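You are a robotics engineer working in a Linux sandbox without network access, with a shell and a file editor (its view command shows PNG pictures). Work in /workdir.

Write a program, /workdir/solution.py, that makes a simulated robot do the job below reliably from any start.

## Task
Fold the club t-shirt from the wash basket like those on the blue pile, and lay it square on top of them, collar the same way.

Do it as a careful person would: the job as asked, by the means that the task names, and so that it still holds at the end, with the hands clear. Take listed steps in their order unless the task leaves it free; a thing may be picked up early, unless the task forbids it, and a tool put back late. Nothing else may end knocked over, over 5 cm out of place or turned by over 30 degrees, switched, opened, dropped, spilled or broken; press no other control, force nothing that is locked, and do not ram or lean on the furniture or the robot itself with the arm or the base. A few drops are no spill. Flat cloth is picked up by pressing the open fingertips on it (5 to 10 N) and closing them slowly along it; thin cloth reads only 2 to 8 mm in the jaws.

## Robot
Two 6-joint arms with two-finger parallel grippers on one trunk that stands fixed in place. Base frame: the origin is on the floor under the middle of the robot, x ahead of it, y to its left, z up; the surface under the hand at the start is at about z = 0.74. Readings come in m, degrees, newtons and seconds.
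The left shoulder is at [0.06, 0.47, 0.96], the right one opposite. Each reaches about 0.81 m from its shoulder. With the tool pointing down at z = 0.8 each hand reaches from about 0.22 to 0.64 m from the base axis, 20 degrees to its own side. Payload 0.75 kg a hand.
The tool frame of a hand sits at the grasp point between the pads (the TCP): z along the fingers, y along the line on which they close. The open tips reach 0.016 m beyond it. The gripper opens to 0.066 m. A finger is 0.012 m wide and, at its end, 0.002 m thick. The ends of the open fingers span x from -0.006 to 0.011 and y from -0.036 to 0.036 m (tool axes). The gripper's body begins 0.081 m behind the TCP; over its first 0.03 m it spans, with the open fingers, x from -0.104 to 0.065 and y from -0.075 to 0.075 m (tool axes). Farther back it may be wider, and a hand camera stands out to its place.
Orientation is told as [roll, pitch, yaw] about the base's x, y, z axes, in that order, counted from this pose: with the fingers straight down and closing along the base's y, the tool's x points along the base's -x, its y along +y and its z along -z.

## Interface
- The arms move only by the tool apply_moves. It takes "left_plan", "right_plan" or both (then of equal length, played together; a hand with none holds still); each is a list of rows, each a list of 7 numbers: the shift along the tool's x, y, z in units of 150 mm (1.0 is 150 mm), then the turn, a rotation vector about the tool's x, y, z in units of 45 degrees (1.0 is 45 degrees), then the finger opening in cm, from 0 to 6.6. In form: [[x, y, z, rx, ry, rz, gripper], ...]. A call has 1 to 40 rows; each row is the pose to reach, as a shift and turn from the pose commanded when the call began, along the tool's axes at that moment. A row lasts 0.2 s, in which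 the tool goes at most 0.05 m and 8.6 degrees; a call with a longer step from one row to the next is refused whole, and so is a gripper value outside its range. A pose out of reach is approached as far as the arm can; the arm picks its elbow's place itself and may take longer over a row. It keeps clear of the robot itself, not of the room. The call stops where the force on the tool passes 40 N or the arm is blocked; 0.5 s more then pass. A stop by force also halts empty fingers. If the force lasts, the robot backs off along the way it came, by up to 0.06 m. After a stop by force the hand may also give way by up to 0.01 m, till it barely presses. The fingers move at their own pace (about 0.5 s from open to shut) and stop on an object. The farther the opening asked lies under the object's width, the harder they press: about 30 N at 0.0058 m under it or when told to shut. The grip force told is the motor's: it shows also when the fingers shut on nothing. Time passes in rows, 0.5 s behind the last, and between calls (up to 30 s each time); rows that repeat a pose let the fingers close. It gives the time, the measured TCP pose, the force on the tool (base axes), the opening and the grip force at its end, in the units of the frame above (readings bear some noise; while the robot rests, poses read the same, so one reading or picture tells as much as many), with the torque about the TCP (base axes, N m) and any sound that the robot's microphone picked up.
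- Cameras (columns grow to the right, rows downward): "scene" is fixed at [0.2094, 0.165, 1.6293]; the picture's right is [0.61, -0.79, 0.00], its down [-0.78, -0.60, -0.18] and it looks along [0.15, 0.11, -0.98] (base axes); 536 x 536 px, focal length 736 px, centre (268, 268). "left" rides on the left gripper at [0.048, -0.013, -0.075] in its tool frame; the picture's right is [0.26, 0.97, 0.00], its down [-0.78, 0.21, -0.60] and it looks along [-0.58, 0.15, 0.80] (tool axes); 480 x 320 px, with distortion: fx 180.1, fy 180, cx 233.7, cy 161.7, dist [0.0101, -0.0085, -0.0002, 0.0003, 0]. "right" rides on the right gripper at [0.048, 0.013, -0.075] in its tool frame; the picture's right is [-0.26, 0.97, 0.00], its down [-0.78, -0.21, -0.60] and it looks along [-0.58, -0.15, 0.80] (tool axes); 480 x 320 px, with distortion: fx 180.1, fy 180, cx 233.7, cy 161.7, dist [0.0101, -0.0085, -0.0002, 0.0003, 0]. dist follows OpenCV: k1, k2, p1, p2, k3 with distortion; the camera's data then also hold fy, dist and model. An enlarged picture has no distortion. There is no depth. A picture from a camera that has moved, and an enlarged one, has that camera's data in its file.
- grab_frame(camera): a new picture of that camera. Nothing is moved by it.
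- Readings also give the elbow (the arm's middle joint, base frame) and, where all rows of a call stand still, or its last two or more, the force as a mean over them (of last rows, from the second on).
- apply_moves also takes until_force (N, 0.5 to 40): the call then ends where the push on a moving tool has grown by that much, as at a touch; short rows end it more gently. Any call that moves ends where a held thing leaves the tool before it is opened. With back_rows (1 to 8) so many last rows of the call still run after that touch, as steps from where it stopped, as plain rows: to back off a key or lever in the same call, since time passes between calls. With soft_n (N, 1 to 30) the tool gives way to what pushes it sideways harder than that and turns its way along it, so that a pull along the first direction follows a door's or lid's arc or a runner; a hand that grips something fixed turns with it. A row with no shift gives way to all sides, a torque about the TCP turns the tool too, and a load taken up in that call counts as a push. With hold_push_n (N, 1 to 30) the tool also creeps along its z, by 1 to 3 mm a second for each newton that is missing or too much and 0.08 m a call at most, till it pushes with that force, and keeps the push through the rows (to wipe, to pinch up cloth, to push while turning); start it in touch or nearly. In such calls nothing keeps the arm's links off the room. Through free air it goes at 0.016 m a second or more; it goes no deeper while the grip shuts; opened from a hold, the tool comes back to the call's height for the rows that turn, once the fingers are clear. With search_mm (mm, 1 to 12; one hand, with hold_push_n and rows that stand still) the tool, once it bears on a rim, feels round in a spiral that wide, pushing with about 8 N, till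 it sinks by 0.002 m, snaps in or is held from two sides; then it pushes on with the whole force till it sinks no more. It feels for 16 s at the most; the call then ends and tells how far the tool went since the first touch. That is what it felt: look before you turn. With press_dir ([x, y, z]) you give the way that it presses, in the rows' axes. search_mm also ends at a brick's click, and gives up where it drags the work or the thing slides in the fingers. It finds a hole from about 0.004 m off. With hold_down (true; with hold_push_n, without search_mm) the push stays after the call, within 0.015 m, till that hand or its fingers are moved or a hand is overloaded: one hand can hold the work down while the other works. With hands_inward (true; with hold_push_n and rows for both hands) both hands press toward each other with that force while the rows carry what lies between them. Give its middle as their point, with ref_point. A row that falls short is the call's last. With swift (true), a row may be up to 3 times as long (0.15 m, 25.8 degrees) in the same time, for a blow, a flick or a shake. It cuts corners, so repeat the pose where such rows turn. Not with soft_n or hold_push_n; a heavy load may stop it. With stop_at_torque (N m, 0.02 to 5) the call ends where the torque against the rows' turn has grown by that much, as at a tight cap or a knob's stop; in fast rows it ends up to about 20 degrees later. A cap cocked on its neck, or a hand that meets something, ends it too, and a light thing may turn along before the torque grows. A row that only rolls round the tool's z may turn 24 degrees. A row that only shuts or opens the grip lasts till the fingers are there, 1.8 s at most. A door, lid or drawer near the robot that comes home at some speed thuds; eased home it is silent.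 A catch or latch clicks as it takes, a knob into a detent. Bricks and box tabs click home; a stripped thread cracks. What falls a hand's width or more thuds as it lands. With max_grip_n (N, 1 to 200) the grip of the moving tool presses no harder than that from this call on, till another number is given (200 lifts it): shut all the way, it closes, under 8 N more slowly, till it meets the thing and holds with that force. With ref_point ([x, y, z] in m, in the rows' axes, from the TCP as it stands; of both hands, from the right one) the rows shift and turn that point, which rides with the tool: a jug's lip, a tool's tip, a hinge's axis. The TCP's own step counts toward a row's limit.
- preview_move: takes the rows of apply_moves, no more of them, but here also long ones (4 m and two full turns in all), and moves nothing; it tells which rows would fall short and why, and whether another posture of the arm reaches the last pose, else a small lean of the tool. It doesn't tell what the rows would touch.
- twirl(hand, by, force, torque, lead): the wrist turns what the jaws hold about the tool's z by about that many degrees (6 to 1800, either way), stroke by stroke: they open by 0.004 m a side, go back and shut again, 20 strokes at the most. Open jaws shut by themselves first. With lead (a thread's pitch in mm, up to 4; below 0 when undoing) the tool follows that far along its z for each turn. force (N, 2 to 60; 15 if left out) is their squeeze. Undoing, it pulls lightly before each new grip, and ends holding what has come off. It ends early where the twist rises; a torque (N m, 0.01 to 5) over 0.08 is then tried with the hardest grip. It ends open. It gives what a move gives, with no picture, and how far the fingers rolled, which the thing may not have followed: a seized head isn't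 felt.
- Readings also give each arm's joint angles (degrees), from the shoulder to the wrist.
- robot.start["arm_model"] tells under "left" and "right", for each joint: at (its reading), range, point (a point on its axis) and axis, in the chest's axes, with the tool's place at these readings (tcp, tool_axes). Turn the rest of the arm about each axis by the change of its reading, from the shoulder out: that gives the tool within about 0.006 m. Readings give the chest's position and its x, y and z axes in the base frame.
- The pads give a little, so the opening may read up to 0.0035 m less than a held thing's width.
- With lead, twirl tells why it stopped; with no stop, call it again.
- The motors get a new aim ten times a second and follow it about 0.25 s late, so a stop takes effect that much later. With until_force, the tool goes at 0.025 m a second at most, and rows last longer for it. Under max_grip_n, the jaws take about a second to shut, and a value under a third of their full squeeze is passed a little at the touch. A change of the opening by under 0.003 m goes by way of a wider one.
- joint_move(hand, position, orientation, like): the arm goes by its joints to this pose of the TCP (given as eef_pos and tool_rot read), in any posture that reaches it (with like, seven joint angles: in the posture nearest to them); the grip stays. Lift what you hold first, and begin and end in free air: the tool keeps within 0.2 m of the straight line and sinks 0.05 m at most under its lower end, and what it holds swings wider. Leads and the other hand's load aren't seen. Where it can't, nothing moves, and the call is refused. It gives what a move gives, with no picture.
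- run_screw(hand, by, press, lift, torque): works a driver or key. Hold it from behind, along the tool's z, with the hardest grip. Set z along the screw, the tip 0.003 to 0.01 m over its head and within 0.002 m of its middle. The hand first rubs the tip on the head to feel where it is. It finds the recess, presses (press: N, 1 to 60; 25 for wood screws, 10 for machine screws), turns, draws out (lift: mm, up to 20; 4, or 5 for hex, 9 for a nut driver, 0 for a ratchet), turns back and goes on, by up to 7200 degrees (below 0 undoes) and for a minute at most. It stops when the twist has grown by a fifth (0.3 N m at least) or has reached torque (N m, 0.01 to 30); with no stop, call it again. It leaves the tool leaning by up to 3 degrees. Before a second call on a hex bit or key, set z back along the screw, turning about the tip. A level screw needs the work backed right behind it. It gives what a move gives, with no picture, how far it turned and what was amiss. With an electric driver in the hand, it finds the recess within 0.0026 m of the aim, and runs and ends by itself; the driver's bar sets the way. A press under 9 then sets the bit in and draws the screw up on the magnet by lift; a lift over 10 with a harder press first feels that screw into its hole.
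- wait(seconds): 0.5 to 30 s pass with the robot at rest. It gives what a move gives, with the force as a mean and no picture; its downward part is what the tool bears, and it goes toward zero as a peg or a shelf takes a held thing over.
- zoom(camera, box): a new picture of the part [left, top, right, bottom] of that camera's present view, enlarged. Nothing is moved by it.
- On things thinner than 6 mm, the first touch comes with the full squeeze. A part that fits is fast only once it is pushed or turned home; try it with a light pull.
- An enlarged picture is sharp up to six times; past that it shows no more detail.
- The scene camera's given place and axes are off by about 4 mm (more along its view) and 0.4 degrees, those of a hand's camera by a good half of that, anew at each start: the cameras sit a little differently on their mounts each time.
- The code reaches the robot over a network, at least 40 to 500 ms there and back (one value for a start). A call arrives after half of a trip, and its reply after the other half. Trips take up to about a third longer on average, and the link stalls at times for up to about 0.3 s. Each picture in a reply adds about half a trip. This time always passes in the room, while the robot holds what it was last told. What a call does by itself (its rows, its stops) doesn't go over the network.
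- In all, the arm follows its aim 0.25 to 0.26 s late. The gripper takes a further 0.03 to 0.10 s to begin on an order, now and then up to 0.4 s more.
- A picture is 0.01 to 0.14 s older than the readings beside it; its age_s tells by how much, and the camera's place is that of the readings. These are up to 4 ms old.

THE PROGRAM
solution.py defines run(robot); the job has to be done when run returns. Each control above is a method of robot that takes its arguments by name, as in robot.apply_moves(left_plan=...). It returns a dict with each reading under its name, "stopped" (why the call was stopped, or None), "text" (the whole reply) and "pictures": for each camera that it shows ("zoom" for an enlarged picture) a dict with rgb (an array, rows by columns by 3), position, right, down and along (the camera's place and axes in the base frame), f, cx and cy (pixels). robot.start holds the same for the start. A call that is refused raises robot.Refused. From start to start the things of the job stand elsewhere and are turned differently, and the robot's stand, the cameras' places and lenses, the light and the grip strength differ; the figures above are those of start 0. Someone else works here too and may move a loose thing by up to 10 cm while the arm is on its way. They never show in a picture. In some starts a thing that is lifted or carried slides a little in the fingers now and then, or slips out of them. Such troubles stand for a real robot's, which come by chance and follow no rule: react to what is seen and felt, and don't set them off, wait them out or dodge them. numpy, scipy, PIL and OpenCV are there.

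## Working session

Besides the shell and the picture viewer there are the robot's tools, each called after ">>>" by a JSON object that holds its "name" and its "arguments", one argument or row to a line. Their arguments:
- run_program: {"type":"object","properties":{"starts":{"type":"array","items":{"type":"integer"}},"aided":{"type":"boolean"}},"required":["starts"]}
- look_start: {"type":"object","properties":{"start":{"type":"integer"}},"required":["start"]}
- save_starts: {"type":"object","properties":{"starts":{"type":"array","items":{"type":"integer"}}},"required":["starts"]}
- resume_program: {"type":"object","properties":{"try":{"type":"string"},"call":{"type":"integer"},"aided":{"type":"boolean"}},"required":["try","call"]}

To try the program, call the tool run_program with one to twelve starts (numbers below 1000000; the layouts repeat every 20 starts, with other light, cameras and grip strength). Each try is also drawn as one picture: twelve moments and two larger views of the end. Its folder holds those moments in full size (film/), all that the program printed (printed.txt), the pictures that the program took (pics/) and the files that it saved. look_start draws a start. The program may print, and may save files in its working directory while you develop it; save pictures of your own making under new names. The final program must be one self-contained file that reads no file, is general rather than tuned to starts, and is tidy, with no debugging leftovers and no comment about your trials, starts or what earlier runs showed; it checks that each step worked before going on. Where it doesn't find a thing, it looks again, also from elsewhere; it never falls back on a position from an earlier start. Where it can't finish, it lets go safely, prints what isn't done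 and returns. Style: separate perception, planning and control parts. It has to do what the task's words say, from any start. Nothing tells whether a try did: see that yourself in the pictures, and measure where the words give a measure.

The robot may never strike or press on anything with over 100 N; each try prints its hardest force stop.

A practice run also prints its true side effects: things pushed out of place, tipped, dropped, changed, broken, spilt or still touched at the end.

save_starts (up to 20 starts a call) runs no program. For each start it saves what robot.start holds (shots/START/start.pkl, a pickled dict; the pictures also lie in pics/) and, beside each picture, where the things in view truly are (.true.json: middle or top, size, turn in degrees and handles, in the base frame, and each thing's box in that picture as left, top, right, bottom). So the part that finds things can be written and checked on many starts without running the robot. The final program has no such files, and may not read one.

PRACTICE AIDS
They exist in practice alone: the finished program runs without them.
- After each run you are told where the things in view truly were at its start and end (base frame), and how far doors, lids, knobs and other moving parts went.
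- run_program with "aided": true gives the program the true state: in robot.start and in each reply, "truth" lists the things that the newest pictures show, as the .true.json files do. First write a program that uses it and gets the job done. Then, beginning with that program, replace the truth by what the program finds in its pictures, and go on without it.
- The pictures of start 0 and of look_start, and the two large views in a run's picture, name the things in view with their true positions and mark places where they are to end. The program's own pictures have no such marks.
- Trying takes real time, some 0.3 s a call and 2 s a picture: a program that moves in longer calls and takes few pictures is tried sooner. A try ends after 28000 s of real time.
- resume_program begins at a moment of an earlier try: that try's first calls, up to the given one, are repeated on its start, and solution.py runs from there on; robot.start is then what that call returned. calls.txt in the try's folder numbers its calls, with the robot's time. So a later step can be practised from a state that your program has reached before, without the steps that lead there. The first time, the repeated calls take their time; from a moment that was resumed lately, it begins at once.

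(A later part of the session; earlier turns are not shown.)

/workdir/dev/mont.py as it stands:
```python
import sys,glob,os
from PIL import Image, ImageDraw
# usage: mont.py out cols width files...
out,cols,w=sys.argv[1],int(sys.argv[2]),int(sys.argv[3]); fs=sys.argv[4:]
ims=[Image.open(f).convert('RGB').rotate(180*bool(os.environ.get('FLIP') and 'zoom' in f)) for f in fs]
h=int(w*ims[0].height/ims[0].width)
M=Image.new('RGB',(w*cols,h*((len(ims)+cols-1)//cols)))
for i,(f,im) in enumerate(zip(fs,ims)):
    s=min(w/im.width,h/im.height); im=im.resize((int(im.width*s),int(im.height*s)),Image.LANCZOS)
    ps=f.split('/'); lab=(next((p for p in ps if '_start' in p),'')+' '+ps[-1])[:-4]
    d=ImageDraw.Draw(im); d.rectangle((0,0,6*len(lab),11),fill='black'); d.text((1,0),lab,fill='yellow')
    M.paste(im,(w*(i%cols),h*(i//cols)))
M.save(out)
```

```bash
cd /workdir && cat dev/tr.py; sed -n '/def cross_fold/,/return grips/p' data/src_059/c_planning.py; sed -n '/def half_grips/,/def waiting/p' data/src_054/c_planning.py | head -60; grep -n "def " data/src_052/c_planning.py data/src_052/e_job.py | tail -50
```

```text
"""tr.py runglob : true size of the shirt at each folded stage"""
import sys,glob,re,numpy as np
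for d in sorted(sum((glob.glob(f'/workdir/runs/{a}*') for a in sys.argv[1:]),[])):
    print(d[-12:]); prev=''
    for l in open(d+'/log.txt'):
        if 'TRUE' in l and not l.startswith('LIE'):
            m=re.search(r'TRUE (.*) neck (.*) top (.*) box (.*)',l); oc,neck,top,box=[np.array(eval(x)) for x in m.groups()]
            if not len(box): print('   no box',top); continue
            c=box.mean(0); e=np.roll(box,-1,0)-box; mids=box+e/2; k=np.linalg.norm(mids-neck[:2],axis=1).argmin()
            u=mids[k]-mids[(k+2)%4]; L=np.linalg.norm(u); u/=L; v=np.array([-u[1],u[0]]); R=np.array([u,v])
            f=lambda p:' '.join(f'({a:.0f},{b:.0f})' for a,b in np.atleast_2d((p[...,:2]-c)@R.T*1000))
            print('  ',(l.split()[1] if l.startswith('FOLDED') else 'pair').ljust(8),c.round(3),f'yaw {np.degrees(np.arctan2(u[1],u[0])):.0f} sides',np.roll(np.linalg.norm(e,axis=1)*1000,-k).round().astype(int),'top',top,'neck',f(neck),'H',f(oc[:2]),'S',f(oc[2:]))
    def cross_fold(self, strip, pile):
        """Grips and path that raise a line across the strip and lay it down over the part below it.

        The hem is turned under first, so that the fold in half needs no lift that would open the sides.
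        """
        if strip.long > SHIRT_LENGTH - self.TUCK / 2:
            line = strip.place.shifted(self.TUCK - strip.long / 2)
            stops = [(0.015, 0.07, 1), (0.035, 0.115, 1), (-0.01, 0.094, 0.8),
                     (-0.05, 0.068, 0.5), (-0.085, 0.036, 0.3)]
        else:
            line = strip.neck.shifted(0.007 - pile.long)
            stops = [(0.0, 0.07, 1), (0.0, 0.122, 1), (-0.045, 0.112, 0.8),
                     (-0.09, 0.085, 0.5), (-0.12, 0.055, 0.3), (-0.135, 0.04, 0.3)]
        half, yaw = strip.wide / 2 - 0.019, line.yaw + 90

        def pose(kinematics, y, tilt, x, height, rising):
            xy = line.to_table([x, y])
            return Pose(at(xy, height + rising * kinematics.sag(xy)), pointing(yaw, tilt))

        grips = Grip(line.to_table([0, -half]), yaw, 5.0, 60, 25), Grip(line.to_table([0, half]), yaw, 5.0, 60, -20)
        return grips, [(pose(self.left, -half, 35, *stop), pose(self.right, half, -20, *stop)) for stop in stops]
    def half_grips(self, strip, pile):
        line, half = self.fold_line(strip, pile)
        return (Grip(line.to_table([0, -half]), line.yaw + 90, 5.0, 60, 25),
                Grip(line.to_table([0, half]), line.yaw + 90, 5.0, 60, -20))

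    def half_path(self, strip, pile):
        """Raise the middle of the strip a little, and draw it over the hem half, which doubles under it."""
        line, half = self.fold_line(strip, pile)
        stops = [(0.0, 0.07, 1), (-0.015, 0.12, 1), (-0.065, 0.113, 0.8),
                 (-0.115, 0.085, 0.5), (-0.15, 0.055, 0.3), (-0.165, 0.04, 0.3)]

        def pose(kinematics, y, tilt, x, height, rising):
            xy = line.to_table([x, y])
            return Pose(at(xy, height + rising * kinematics.sag(xy)), pointing(line.yaw + 90, tilt))

        return [(pose(self.left, -half, 35, *stop), pose(self.right, half, -20, *stop)) for stop in stops]

    def waiting_place(self, pile):
data/src_052/c_planning.py:114:    def grip_axes(self, grip):
data/src_052/c_planning.py:117:    def line(self, start, goal, count):
data/src_052/c_planning.py:128:    def sweep(self, start, goal, step, degrees):
data/src_052/c_planning.py:139:def coarseness(poses, step, degrees):
data/src_052/c_planning.py:144:def tip_drop(axes, opening):
data/src_052/c_planning.py:155:def lookout_joints(kinematics, xy):
data/src_052/c_planning.py:160:def both(left_xy, toward, span, left_height, right_height=None, roll=0.0):
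data/src_052/c_planning.py:176:    def __init__(self, left, right, table):
data/src_052/c_planning.py:183:    def can_pinch(self, kinematics, grip):
data/src_052/c_planning.py:192:    def basket_route(self, basket, goal):
data/src_052/c_planning.py:203:    def grip_pair(self, left_xy, right_xy, opening=3.6, slack=40):
data/src_052/c_planning.py:212:    def spreading_moves(self, lie, drawn_out):
data/src_052/c_planning.py:235:    def drag_path(self, hanging, pile):
data/src_052/c_planning.py:246:    def lay_path(self, span, hanging, way):
data/src_052/c_planning.py:263:    def fold_grips(self, lie):
data/src_052/c_planning.py:272:    def thirds_path(self, span):
data/src_052/c_planning.py:281:    def fold_line(strip, pile):
data/src_052/c_planning.py:284:    def half_grips(self, strip, pile):
data/src_052/c_planning.py:289:    def half_path(self, strip, pile):
data/src_052/c_planning.py:295:        def pose(kinematics, y, tilt, x, height, rising):
data/src_052/c_planning.py:301:    def staging_place(self, pile, packet):
data/src_052/c_planning.py:305:    def push_path(self, pile, goal):
data/src_052/c_planning.py:322:    def shove_path(self, places):
data/src_052/c_planning.py:338:    def stack_grips(self, packet):
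data/src_052/c_planning.py:345:    def stack_path(self, packet, pile, held):
data/src_052/e_job.py:13:    def __init__(self, robot):
data/src_052/e_job.py:21:    def run(self):
data/src_052/e_job.py:38:    def let_go(self):
data/src_052/e_job.py:59:    def look(self, xy=None):
data/src_052/e_job.py:66:    def views(self, xy):
data/src_052/e_job.py:76:    def enlarged(self, view, xy):
data/src_052/e_job.py:81:    def see_shirt(self, thickness):
data/src_052/e_job.py:97:    def see_pile(self, thickness=PILE):
data/src_052/e_job.py:101:        def found(view):
data/src_052/e_job.py:116:    def see_basket(self):
data/src_052/e_job.py:127:    def slide_basket(self, goal):
data/src_052/e_job.py:155:    def survey(self):
data/src_052/e_job.py:174:    def park_basket(self):
data/src_052/e_job.py:185:    def take_out(self, cloth):
data/src_052/e_job.py:197:    def spread(self):
data/src_052/e_job.py:227:    def halve(self):
data/src_052/e_job.py:240:    def see_packet(self):
data/src_052/e_job.py:246:    def shove(self, places, behind=0.0):
data/src_052/e_job.py:250:    def stage_packet(self):
data/src_052/e_job.py:260:    def push_pile(self, goal):
data/src_052/e_job.py:265:    def fetch_pile(self):
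data/src_052/e_job.py:272:    def stack(self):
data/src_052/e_job.py:280:    def return_pile(self):
data/src_052/e_job.py:287:    def return_basket(self):
data/src_052/e_job.py:296:def run(robot):
```

```bash
cd /workdir && F=""; for r in 053_start164 054_start181 054_start182 054_start185 054_start186 057_start222 057_start223 057_start227 057_start238 058_start222 059_start222; do F="$F $(ls runs/$r/d*top.png | head -1)"; done; python3 dev/mont.py /tmp/m.png 4 440 $F; ls runs/059_start222/pics runs/057_start223/film | head -60
```

```text
runs/057_start223/film:
00_0s.png
01_10s.png
02_30s.png
03_52s.png
04_72s.png
05_92s.png
06_111s.png
07_137s.png
08_164s.png
09_211s.png
10_251s.png
11_296s.png

runs/059_start222/pics:
245_right.json
245_right.png
246_zoom.json
246_zoom.png
247_zoom.json
247_zoom.png
257_right.json
257_right.png
258_zoom.json
258_zoom.png
259_zoom.json
259_zoom.png
262_right.json
262_right.png
270_left.json
270_left.png
271_zoom.json
271_zoom.png
273_zoom.json
273_zoom.png
275_zoom.json
275_zoom.png
277_zoom.json
277_zoom.png
279_zoom.json
279_zoom.png
281_zoom.json
281_zoom.png
284_zoom.json
284_zoom.png
287_right.json
287_right.png
289_right.json
289_right.png
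290_zoom.json
290_zoom.png
```

View /tmp/m.png

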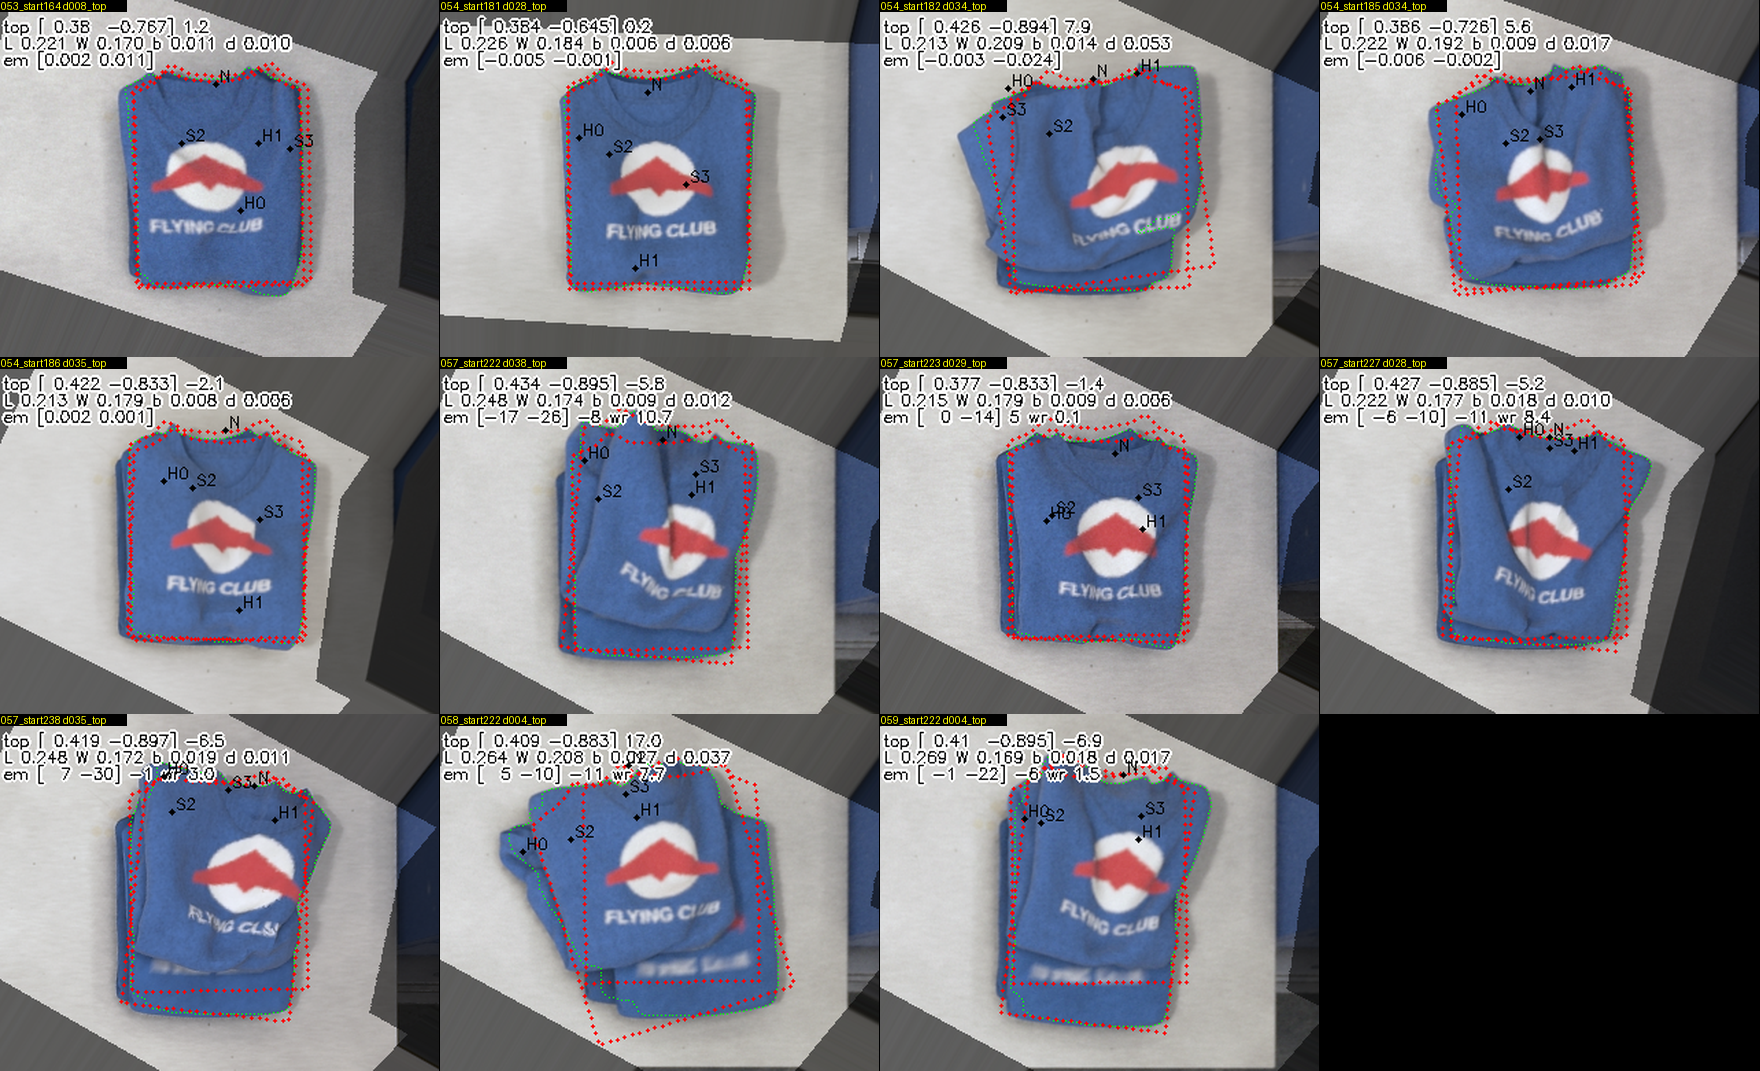

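View /workdir/runs/057_start223/film.png

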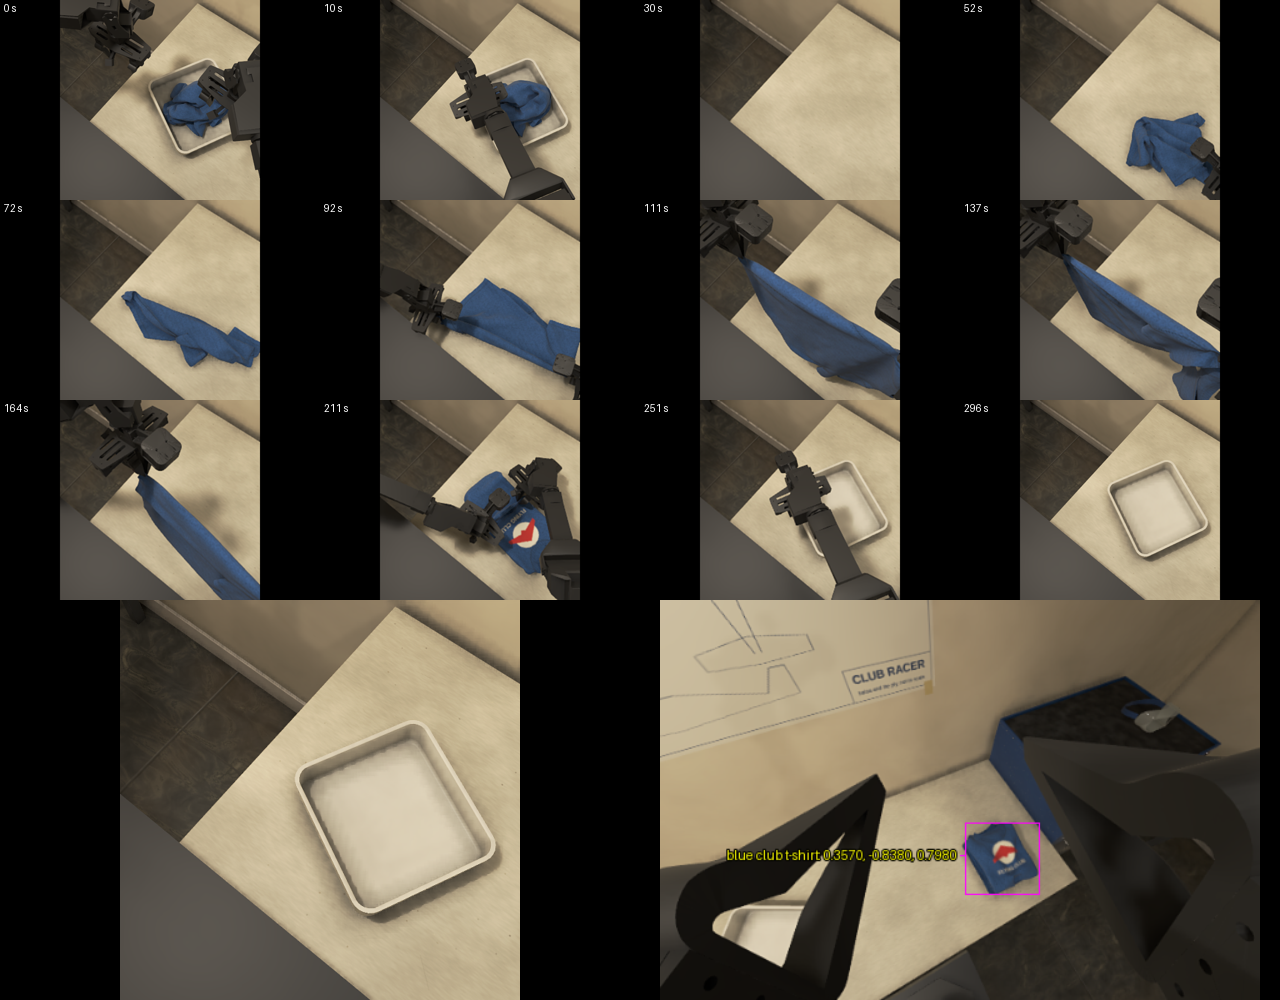

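```bash
cd /workdir && for r in 053_start164 054_start181 054_start182 054_start185 054_start186; do echo == $r; grep -E 'FOLDED \|(strip|packet|top)' runs/$r/log.txt | cut -c1-260; done; sed -n '/def stack_grip/,$p' data/src_054/c_planning.py; sed -n '/def fold_line/,/def half_grips/p' data/src_054/c_planning.py; sed -n '/def halve/,/def see_packet/p' data/src_054/e_job.py
```

```text
== 053_start164
FOLDED |packet [ 0.435 -0.054] -99.7|L 0.232 W 0.171 b 0.015 d 0.007|em [-0.003  0.015] TRUE [[0.438, 0.046, 0.742], [0.417, 0.042, 0.741], [0.478, -0.093, 0.745], [0.365, -0.058, 0.741]] neck [0.433, -0.152, 0.742] top 0.783
FOLDED |packet [ 0.369 -0.432] -0.2|L 0.233 W 0.174 b 0.012 d 0.016|em [0.003 0.015] TRUE [[0.272, -0.452, 0.741], [0.277, -0.47, 0.741], [0.409, -0.393, 0.745], [0.391, -0.509, 0.741]] neck [0.473, -0.428, 0.742] top 0.785
FOLDED |packet [ 0.636 -0.746] 6.1|L 0.233 W 0.173 b 0.013 d 0.021|em [0.007 0.017] TRUE [[0.54, -0.784, 0.741], [0.545, -0.802, 0.741], [0.673, -0.714, 0.745], [0.665, -0.831, 0.741]] neck [0.74, -0.745, 0.742] top 0.783
FOLDED |top [ 0.38  -0.767] 1.2|L 0.221 W 0.170 b 0.011 d 0.010|em [0.002 0.011] TRUE [[0.346, -0.79, 0.787], [0.414, -0.808, 0.783], [0.414, -0.73, 0.787], [0.409, -0.841, 0.784]] neck [0.474, -0.765, 0.783] top 0.822
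== 054_start181
FOLDED |strip [ 0.409 -0.156] -104.5|L 0.435 W 0.181 b 0.005 d 0.010|em [-0.003  0.002] TRUE [[0.478, 0.057, 0.742], [0.442, 0.059, 0.742], [0.42, -0.29, 0.749], [0.324, -0.242, 0.741]] neck [0.355, -0.346, 0.742] top 0.763
FOLDED |packet [ 0.431 -0.069] -106.1|L 0.230 W 0.191 b 0.009 d 0.007|em [-0.006 -0.   ] TRUE [[0.496, 0.003, 0.741], [0.458, 0.01, 0.741], [0.463, -0.106, 0.745], [0.391, -0.055, 0.741]] neck [0.406, -0.16, 0.742] top 0.781
FOLDED |packet [ 0.374 -0.418] -1.7|L 0.230 W 0.194 b 0.015 d 0.008|em [ 0.001 -0.003] TRUE [[0.284, -0.355, 0.741], [0.281, -0.396, 0.741], [0.399, -0.365, 0.746], [0.369, -0.447, 0.741]] neck [0.466, -0.407, 0.742] top 0.785
FOLDED |packet [ 0.638 -0.633] 1.5|L 0.226 W 0.197 b 0.017 d 0.011|em [ 0.007 -0.002] TRUE [[0.541, -0.575, 0.741], [0.54, -0.617, 0.741], [0.657, -0.58, 0.746], [0.631, -0.664, 0.741]] neck [0.726, -0.62, 0.742] top 0.786
FOLDED |packet [ 0.639 -0.633] 1.3|L 0.227 W 0.197 b 0.017 d 0.010|em [ 0.006 -0.003] TRUE [[0.541, -0.575, 0.741], [0.54, -0.617, 0.741], [0.657, -0.58, 0.746], [0.631, -0.664, 0.741]] neck [0.726, -0.62, 0.742] top 0.786
FOLDED |top [ 0.384 -0.645] 0.2|L 0.226 W 0.184 b 0.006 d 0.006|em [-0.005 -0.001] TRUE [[0.423, -0.565, 0.788], [0.29, -0.622, 0.784], [0.407, -0.595, 0.793], [0.376, -0.673, 0.783]] neck [0.47, -0.634, 0.783] top 0.827
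== 054_start182
FOLDED |strip [ 0.412 -0.17 ] -104.9|L 0.436 W 0.201 b 0.011 d 0.008|em [-0.007 -0.015] TRUE [[0.546, 0.038, 0.742], [0.407, 0.06, 0.747], [0.421, -0.3, 0.746], [0.372, -0.224, 0.741]] neck [0.351, -0.349, 0.742] top 0.765
FOLDED |packet [ 0.464 -0.079] -96.9|L 0.215 W 0.242 b 0.016 d 0.018|em [-0.003 -0.036] TRUE [[0.55, -0.008, 0.741], [0.419, 0.012, 0.744], [0.483, -0.106, 0.741], [0.556, -0.115, 0.741]] neck [0.416, -0.159, 0.742] top 0.782
FOLDED |packet [ 0.383 -0.461] 0.9|L 0.222 W 0.230 b 0.036 d 0.017|em [-0.001 -0.03 ] TRUE [[0.316, -0.376, 0.741], [0.319, -0.508, 0.744], [0.425, -0.423, 0.741], [0.421, -0.348, 0.741]] neck [0.492, -0.478, 0.742] top 0.782
FOLDED |packet [ 0.68  -0.876] 7.0|L 0.215 W 0.229 b 0.039 d 0.016|em [ 0.006 -0.027] TRUE [[0.606, -0.795, 0.741], [0.623, -0.926, 0.744], [0.72, -0.832, 0.741], [0.708, -0.759, 0.741]] neck [0.79, -0.881, 0.742] top 0.782
FOLDED |packet [ 0.671 -0.887] 11.7|L 0.217 W 0.229 b 0.040 d 0.015|em [ 0.004 -0.027] TRUE [[0.59, -0.811, 0.741], [0.618, -0.941, 0.744], [0.707, -0.839, 0.742], [0.689, -0.768, 0.741]] neck [0.781, -0.883, 0.742] top 0.782
FOLDED |packet [ 0.67  -0.887] 12.6|L 0.216 W 0.230 b 0.039 d 0.016|em [ 0.005 -0.028] TRUE [[0.59, -0.811, 0.741], [0.618, -0.941, 0.744], [0.707, -0.839, 0.742], [0.689, -0.768, 0.741]] neck [0.781, -0.883, 0.742] top 0.782
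FOLDED |packet [ 0.67  -0.887] 11.9|L 0.217 W 0.229 b 0.040 d 0.015|em [ 0.004 -0.027] TRUE [[0.59, -0.811, 0.741], [0.618, -0.941, 0.744], [0.707, -0.839, 0.742], [0.689, -0.768, 0.741]] neck [0.781, -0.883, 0.742] top 0.782
FOLDED |packet [ 0.67  -0.887] 12.4|L 0.216 W 0.230 b 0.039 d 0.016|em [ 0.005 -0.028] TRUE [[0.59, -0.811, 0.741], [0.618, -0.941, 0.744], [0.707, -0.839, 0.742], [0.689, -0.768, 0.741]] neck [0.781, -0.883, 0.742] top 0.782
FOLDED |packet [ 0.671 -0.887] 11.9|L 0.217 W 0.230 b 0.040 d 0.015|em [ 0.004 -0.027] TRUE [[0.59, -0.811, 0.741], [0.618, -0.941, 0.744], [0.707, -0.839, 0.742], [0.689, -0.768, 0.741]] neck [0.781, -0.883, 0.742] top 0.782
FOLDED |top [ 0.426 -0.894] 7.9|L 0.213 W 0.209 b 0.014 d 0.053|em [-0.003 -0.024] TRUE [[0.516, -0.803, 0.795], [0.531, -0.934, 0.786], [0.47, -0.845, 0.789], [0.486, -0.797, 0.791]] neck [0.526, -0.889, 0.786] top 0.831
== 054_start185
FOLDED |strip [ 0.42  -0.159] -106.4|L 0.435 W 0.195 b 0.012 d 0.007|em [-0.001  0.007] TRUE [[0.513, 0.046, 0.742], [0.424, 0.056, 0.742], [0.394, -0.286, 0.752], [0.34, -0.248, 0.742]] neck [0.359, -0.352, 0.742] top 0.765
FOLDED |packet [ 0.438 -0.077] -109.7|L 0.231 W 0.210 b 0.003 d 0.005|em [-0.005  0.001] TRUE [[0.513, -0.014, 0.741], [0.425, 0.007, 0.741], [0.439, -0.109, 0.752], [0.409, -0.09, 0.741]] neck [0.395, -0.169, 0.742] top 0.782
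FOLDED |packet [ 0.368 -0.451] 4.8|L 0.227 W 0.210 b 0.005 d 0.008|em [ 0.005 -0.004] TRUE [[0.276, -0.399, 0.741], [0.29, -0.49, 0.741], [0.395, -0.431, 0.752], [0.39, -0.465, 0.741]] neck [0.466, -0.447, 0.742] top 0.782
FOLDED |packet [ 0.626 -0.705] -1.1|L 0.221 W 0.210 b 0.008 d 0.010|em [ 0.013 -0.007] TRUE [[0.542, -0.646, 0.741], [0.546, -0.739, 0.741], [0.656, -0.691, 0.752], [0.648, -0.724, 0.741]] neck [0.725, -0.714, 0.742] top 0.782
FOLDED |packet [ 0.629 -0.731] 2.2|L 0.222 W 0.210 b 0.007 d 0.011|em [ 0.012 -0.007] TRUE [[0.54, -0.678, 0.741], [0.549, -0.771, 0.741], [0.657, -0.717, 0.752], [0.65, -0.75, 0.741]] neck [0.727, -0.738, 0.742] top 0.782
FOLDED |packet [ 0.629 -0.733] 1.8|L 0.222 W 0.210 b 0.008 d 0.011|em [ 0.012 -0.006] TRUE [[0.54, -0.678, 0.741], [0.549, -0.771, 0.741], [0.657, -0.717, 0.752], [0.65, -0.75, 0.741]] neck [0.727, -0.738, 0.742] top 0.782
FOLDED |top [ 0.386 -0.726] 5.6|L 0.222 W 0.192 b 0.009 d 0.017|em [-0.006 -0.002] TRUE [[0.449, -0.649, 0.789], [0.477, -0.761, 0.788], [0.42, -0.694, 0.799], [0.424, -0.729, 0.787]] neck [0.474, -0.719, 0.798] top 0.828
== 054_start186
FOLDED |strip [ 0.401 -0.148] -105.7|L 0.439 W 0.181 b 0.007 d 0.011|em [-0.006  0.004] TRUE [[0.477, 0.05, 0.742], [0.424, 0.052, 0.745], [0.409, -0.296, 0.75], [0.318, -0.233, 0.741]] neck [0.356, -0.354, 0.742] top 0.762
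FOLDED |packet [ 0.443 -0.059] -104.4|L 0.229 W 0.191 b 0.005 d 0.005|em [-0.009  0.004] TRUE [[0.486, 0.011, 0.741], [0.434, 0.02, 0.745], [0.474, -0.109, 0.747], [0.408, -0.055, 0.741]] neck [0.427, -0.166, 0.742] top 0.785
FOLDED |packet [ 0.39  -0.439] 13.1|L 0.225 W 0.191 b 0.003 d 0.010|em [0.002 0.001] TRUE [[0.31, -0.434, 0.741], [0.323, -0.484, 0.744], [0.424, -0.395, 0.746], [0.405, -0.477, 0.741]] neck [0.491, -0.41, 0.742] top 0.786
FOLDED |packet [ 0.672 -0.821] 5.2|L 0.217 W 0.190 b 0.003 d 0.017|em [0.014 0.007] TRUE [[0.596, -0.804, 0.741], [0.602, -0.855, 0.744], [0.716, -0.783, 0.746], [0.683, -0.861, 0.741]] neck [0.78, -0.809, 0.742] top 0.786
FOLDED |packet [ 0.666 -0.822] 4.0|L 0.218 W 0.190 b 0.004 d 0.016|em [0.011 0.004] TRUE [[0.589, -0.804, 0.741], [0.593, -0.856, 0.744], [0.71, -0.786, 0.746], [0.676, -0.863, 0.741]] neck [0.773, -0.814, 0.742] top 0.785
FOLDED |packet [ 0.665 -0.823] 3.8|L 0.219 W 0.190 b 0.004 d 0.017|em [0.011 0.005] TRUE [[0.589, -0.804, 0.741], [0.593, -0.856, 0.744], [0.71, -0.786, 0.746], [0.676, -0.863, 0.741]] neck [0.773, -0.814, 0.742] top 0.785
FOLDED |top [ 0.422 -0.833] -2.1|L 0.213 W 0.179 b 0.008 d 0.006|em [0.002 0.001] TRUE [[0.476, -0.778, 0.783], [0.344, -0.854, 0.79], [0.469, -0.807, 0.804], [0.437, -0.875, 0.783]] neck [0.527, -0.84, 0.783] top 0.829
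    def stack_grip(packet):
        return Grip(packet.place.to_table([0.035 - packet.long / 2, 0]), packet.place.yaw - 90, 4.5, 30)

    def stack_path(self, packet, pile, axes):
        """Draw the folded shirt by its fold edge over the pile's collar and down on its far end."""
        start = pile.place.to_own(self.stack_grip(packet).xy)
        end = 0.028 - packet.long / 2
        swing = -0.25 * start[1]
        stops = [(start[0] - 0.012, 0.5 * start[1], 0.102, 1), (0.097, 0.6 * swing, 0.114, 1),
                 (0.017, swing, 0.122, 1), (end + 0.048, 0.6 * swing, 0.117, 0.5),
                 (end, 0.2 * swing, 0.094, 0.25), (end, 0.2 * swing, 0.076, 0.25)]
        axes = turn(UP, pile.place.yaw - packet.place.yaw) @ axes
        poses = []
        for x, y, height, rising in stops:
            xy = pile.place.to_table([x, y])
            poses.append(Pose(at(xy, height + rising * self.right.sag(xy)), axes))
        return poses
    def fold_line(strip, pile):
        return strip.neck.shifted(0.007 - pile.long), strip.wide / 2 - 0.019

    def half_grips(self, strip, pile):
    def halve(self):
        hands = self.hands
        strip = Folded(self.see_shirt(STRIP), Planner.STRIP_BEARING)
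        show_folded('strip', strip.cloth.view, strip)  #DBG
        if strip.emblem is None or strip.long < 0.39 or abs(strip.wide - self.pile.wide) > 0.04:
            return self.spread
        shifts = hands.pinch(dict(zip(hands.arms, self.plan.half_grips(strip, self.pile))), strip.cloth)
        path = [[pose._replace(p=pose.p + shift) for pose, shift in zip(pair, shifts)]
                for pair in self.plan.half_path(strip, self.pile)]
        hands.lay(path, 0.03, 4.0, 0.01, -0.035 * strip.place.axes[0])
        self.packet_yaw = strip.place.yaw
        return self.turn_packet

    def see_packet(self):
```

```bash
cd /workdir && for r in 053_start164 054_start181 054_start182 054_start185 054_start186 057_start223 057_start222 057_start227 057_start238; do echo == $r; grep -B14 -m1 'FOLDED |top' runs/$r/log.txt | grep '^  [0-9]' | head -7 | cut -c1-150; done; R=runs/059_start222/pics; python3 dev/mont.py /tmp/m.png 4 480 $R/27[13579]_zoom.png $R/28[14]_zoom.png
```

```text
== 053_start164
  219.7 r [ 0.555 -0.754  0.881] e[ 3  6 -7] F[-3  2  0] tilt 0 gap 44.7 q[-29  53  41   0  87  54] t2
  220.7 r [ 0.555 -0.754  0.811] e[ 3  5 -3] F[1 0 1] tilt 0 gap 44.7 q[-29  56  47   0  78  54] t1
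  222.1 r [ 0.536 -0.772  0.775] e[ 3  4 -4] F[ 1 -1  1] tilt 0 gap 44.7 q[-32  57  53   0  71  52] t5
  223.2 r [ 0.536 -0.77   0.755] e[6 1 9] F[-2  1 12] tilt 0 gap 44.4 q[-32  58  53   0  69  52] t8
  224.0 r [ 0.536 -0.77   0.757] e[6 1 7] F[-2  1 13] tilt 0 gap 44.4 q[-32  58  53   0  69  52] t6
  226.3 r [ 0.536 -0.77   0.757] e[ 8 -1 10] F[ 3 -2 11] tilt 0 gap 8.3 q[-32  58  53   0  69  52] t21
  229.6 r [ 0.28  -0.785  0.82 ] e[6 3 0] F[0 0 2] tilt 0 gap 7.8 q[-54  21 111   0  48  34] t31
== 054_start181
  265.4 r [ 0.56  -0.635  0.881] e[7 3 5] F[0 0 0] tilt 0 gap 44.6 q[-18  41  61   0  79  71] t2
  266.5 r [ 0.56  -0.635  0.811] e[5 3 0] F[0 0 1] tilt 0 gap 44.6 q[-18  46  67   0  68  71] t1
  268.1 r [ 0.539 -0.634  0.772] e[ 4  4 -1] F[ 1 -1  1] tilt 0 gap 44.6 q[-18  46  76   0  59  70] t4
  269.4 r [ 0.541 -0.635  0.751] e[ 6  3 12] F[-5  2 18] tilt 0 gap 44.4 q[-18  46  76   0  57  70] t8
  270.4 r [ 0.541 -0.635  0.756] e[6 3 8] F[-4  1 15] tilt 0 gap 44.4 q[-18  46  76   0  58  70] t8
  272.7 r [ 0.541 -0.635  0.756] e[9 3 9] F[ 1  1 14] tilt 0 gap 9.9 q[-18  46  76   0  57  70] t19
  276.0 r [ 0.289 -0.642  0.819] e[5 4 3] F[1 0 1] tilt 0 gap 9.7 q[-36   7 133   0  40  53] t27
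== 054_start182
  299.9 r [ 0.599 -0.902  0.881] e[ 3  8 -9] F[0 0 1] tilt 42 gap 44.5 q[-35  52  53 -19  38  30] t2
  301.2 r [ 0.599 -0.902  0.811] e[ 4  7 -9] F[ 1 -2  1] tilt 42 gap 44.5 q[-35  58  54 -24  30  35] t1
  303.3 r [ 0.599 -0.909  0.78 ] e[  1   8 -13] F[-4  2  3] tilt 42 gap 44.5 q[-35  63  52 -24  28  35] t3
  304.6 r [ 0.602 -0.91   0.765] e[6 4 1] F[-4  2  8] tilt 42 gap 44.3 q[-35  65  49 -25  28  36] t7
  310.6 r [ 0.602 -0.91   0.765] e[ 7  5 -1] F[-2  1  6] tilt 42 gap 5.8 q[-35  65  49 -25  28  36] t37
  314.1 r [ 0.348 -0.896  0.822] e[ 6  3 -3] F[1 0 1] tilt 33 gap 5.3 q[-53  28 106 -23  15  31] t26
  316.6 r [ 0.348 -0.896  0.942] e[  1   6 -23] F[ 0  1 -1] tilt 33 gap 54.7 q[-53  17 100 -10  33  17] t16
== 054_start185
  299.4 r [ 0.307 -0.549  1.466] e[ 3 -1 -1] F[-1 -1 -4] tilt 65 gap 65.7 q[-18 -13  30   0  98 163] t1
  302.2 r [ 0.553 -0.736  0.881] e[3 2 6] F[-1  0  0] tilt 0 gap 44.7 q[-28  49  46   0  86  60] t2
  303.2 r [ 0.553 -0.736  0.811] e[2 3 2] F[0 0 0] tilt 0 gap 44.7 q[-28  53  53   0  75  60] t1
  304.6 r [ 0.549 -0.733  0.77 ] e[ 1  4 -1] F[ 1 -1  1] tilt 0 gap 44.7 q[-28  55  58   0  68  60] t2
  305.6 r [ 0.55  -0.733  0.757] e[1 3 4] F[-4  2 10] tilt 0 gap 44.2 q[-28  56  57   0  67  60] t6
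  307.8 r [ 0.55  -0.733  0.757] e[4 3 3] F[-2  0  8] tilt 0 gap 4.6 q[-28  56  57   0  67  60] t15
  311.0 r [ 0.301 -0.729  0.82 ] e[5 4 1] F[0 0 1] tilt 0 gap 4.3 q[-46  16 118   0  46  42] t28
== 054_start186
  306.9 r [ 0.293 -0.583  1.466] e[ 6 -3 -2] F[ 0 -1  3] tilt 65 gap 65.8 q[-25 -12  29  -1  98 163] t1
  310.3 r [ 0.591 -0.828  0.882] e[ 3  6 -4] F[1 0 0] tilt 28 gap 44.6 q[-27  54  42 -22  67  54] t2
  311.4 r [ 0.591 -0.828  0.812] e[ 2  4 -5] F[-1  2  1] tilt 28 gap 44.6 q[-28  59  46 -24  58  57] t1
  313.0 r [ 0.587 -0.844  0.778] e[-1  3 -8] F[-2  1  2] tilt 28 gap 44.6 q[-29  63  45 -24  55  57] t3
  314.2 r [ 0.59  -0.844  0.761] e[ 2 -1  4] F[-4  3  9] tilt 28 gap 44.5 q[-29  65  43 -25  55  58] t8
  316.4 r [ 0.59  -0.844  0.761] e[6 0 4] F[ 2 -1 10] tilt 28 gap 8.6 q[-29  65  42 -25  55  58] t19
  319.7 r [ 0.343 -0.844  0.821] e[ 2  3 -2] F[1 0 2] tilt 28 gap 8.3 q[-46  24 111 -36  25  63] t25
== 057_start223
  279.1 r [ 0.546 -0.84   0.779] e[ 1  5 -5] F[0 1 1] tilt 16 gap 44.6 q[-33  60  48 -13  63  54] t6
  280.0 r [ 0.546 -0.84   0.766] e[ 3  4 -2] F[1 0 3] tilt 16 gap 44.5 q[-33  60  49 -13  61  54] t10
  280.8 r [ 0.546 -0.84   0.764] e[3 4 0] F[-1  2  5] tilt 16 gap 44.5 q[-33  61  49 -13  61  54] t8
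  281.5 r [ 0.546 -0.84   0.761] e[3 3 2] F[-3  2  7] tilt 16 gap 44.5 q[-33  61  49 -13  61  54] t8
  282.3 r [ 0.546 -0.84   0.758] e[4 2 4] F[-4  1  9] tilt 16 gap 44.5 q[-33  61  49 -14  60  55] t7
  283.0 r [ 0.546 -0.84   0.755] e[4 2 7] F[-5  3 11] tilt 16 gap 44.5 q[-33  61  49 -14  60  55] t9
  285.1 r [ 0.546 -0.84   0.755] e[6 1 6] F[-1  0 11] tilt 16 gap 4.8 q[-33  61  48 -14  60  55] t30
== 057_start222
  409.4 r [ 0.605 -0.915  0.766] e[0 3 1] F[-6  3  8] tilt 42 gap 44.4 q[-35  66  45 -30  33  45] t8
  410.4 r [ 0.605 -0.915  0.763] e[2 1 4] F[-2  2  7] tilt 42 gap 44.4 q[-35  67  45 -29  32  44] t7
  411.3 r [ 0.605 -0.915  0.761] e[3 0 6] F[0 0 8] tilt 42 gap 44.4 q[-35  67  45 -27  31  42] t7
  412.1 r [ 0.605 -0.915  0.758] e[ 4 -2  9] F[ 1  1 10] tilt 42 gap 44.4 q[-36  67  45 -25  29  40] t7
  413.0 r [ 0.605 -0.915  0.755] e[ 5 -3 11] F[ 0  0 11] tilt 42 gap 44.4 q[-36  66  46 -24  28  40] t9
  413.9 r [ 0.605 -0.915  0.752] e[ 5 -4 14] F[ 0  0 13] tilt 42 gap 44.4 q[-37  66  47 -20  26  36] t8
  415.8 r [ 0.605 -0.915  0.752] e[ 2 -7 13] F[-2 -1 12] tilt 42 gap 4.9 q[-37  66  47 -20  25  34] t18
== 057_start227
  300.2 r [ 0.6   -0.878  0.776] e[1 2 0] F[-2  2  7] tilt 40 gap 44.5 q[-31  61  54 -35  36  55] t5
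  301.4 r [ 0.597 -0.879  0.76 ] e[ 7  3 11] F[-2  2 12] tilt 40 gap 44.2 q[-31  62  54 -37  34  57] t10
  302.6 r [ 0.597 -0.879  0.757] e[ 7  2 11] F[-2  2 11] tilt 40 gap 44.5 q[-31  62  54 -38  34  57] t10
  303.7 r [ 0.597 -0.879  0.754] e[ 8  2 13] F[-2  3 15] tilt 40 gap 44.2 q[-31  62  53 -38  33  57] t9
  304.8 r [ 0.597 -0.879  0.752] e[ 8  1 16] F[-3  4 15] tilt 40 gap 44.5 q[-31  62  53 -38  33  58] t11
  305.8 r [ 0.597 -0.879  0.749] e[ 9  1 18] F[-5  5 18] tilt 40 gap 44.5 q[-31  62  53 -39  33  58] t11
  311.6 r [ 0.597 -0.879  0.749] e[ 7 -5 17] F[-2  1 16] tilt 40 gap 6.5 q[-32  63  52 -38  33  58] t54
== 057_start238
  365.6 r [ 0.606 -0.881  0.778] e[  2   8 -10] F[-3  2  2] tilt 42 gap 44.4 q[-30  63  51 -37  37  57] t4
  366.6 r [ 0.608 -0.885  0.764] e[ 6  8 -1] F[-3  3  5] tilt 42 gap 44.4 q[-30  65  48 -38  36  57] t9
  367.5 r [ 0.608 -0.885  0.761] e[7 7 2] F[-2  3  7] tilt 42 gap 44.4 q[-30  66  48 -38  36  57] t7
  368.4 r [ 0.608 -0.885  0.758] e[8 6 4] F[-4  4  8] tilt 42 gap 44.4 q[-30  66  47 -38  36  57] t8
  369.2 r [ 0.608 -0.885  0.755] e[9 5 7] F[-4  3 10] tilt 42 gap 44.4 q[-30  66  47 -38  36  58] t7
  370.1 r [ 0.608 -0.885  0.752] e[10  5  9] F[-4  3  9] tilt 42 gap 44.4 q[-30  66  47 -38  36  58] t7
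  371.0 r [ 0.608 -0.885  0.75 ] e[11  4 12] F[-4  2 11] tilt 42 gap 44.4 q[-30  66  47 -38  35  58] t8
```

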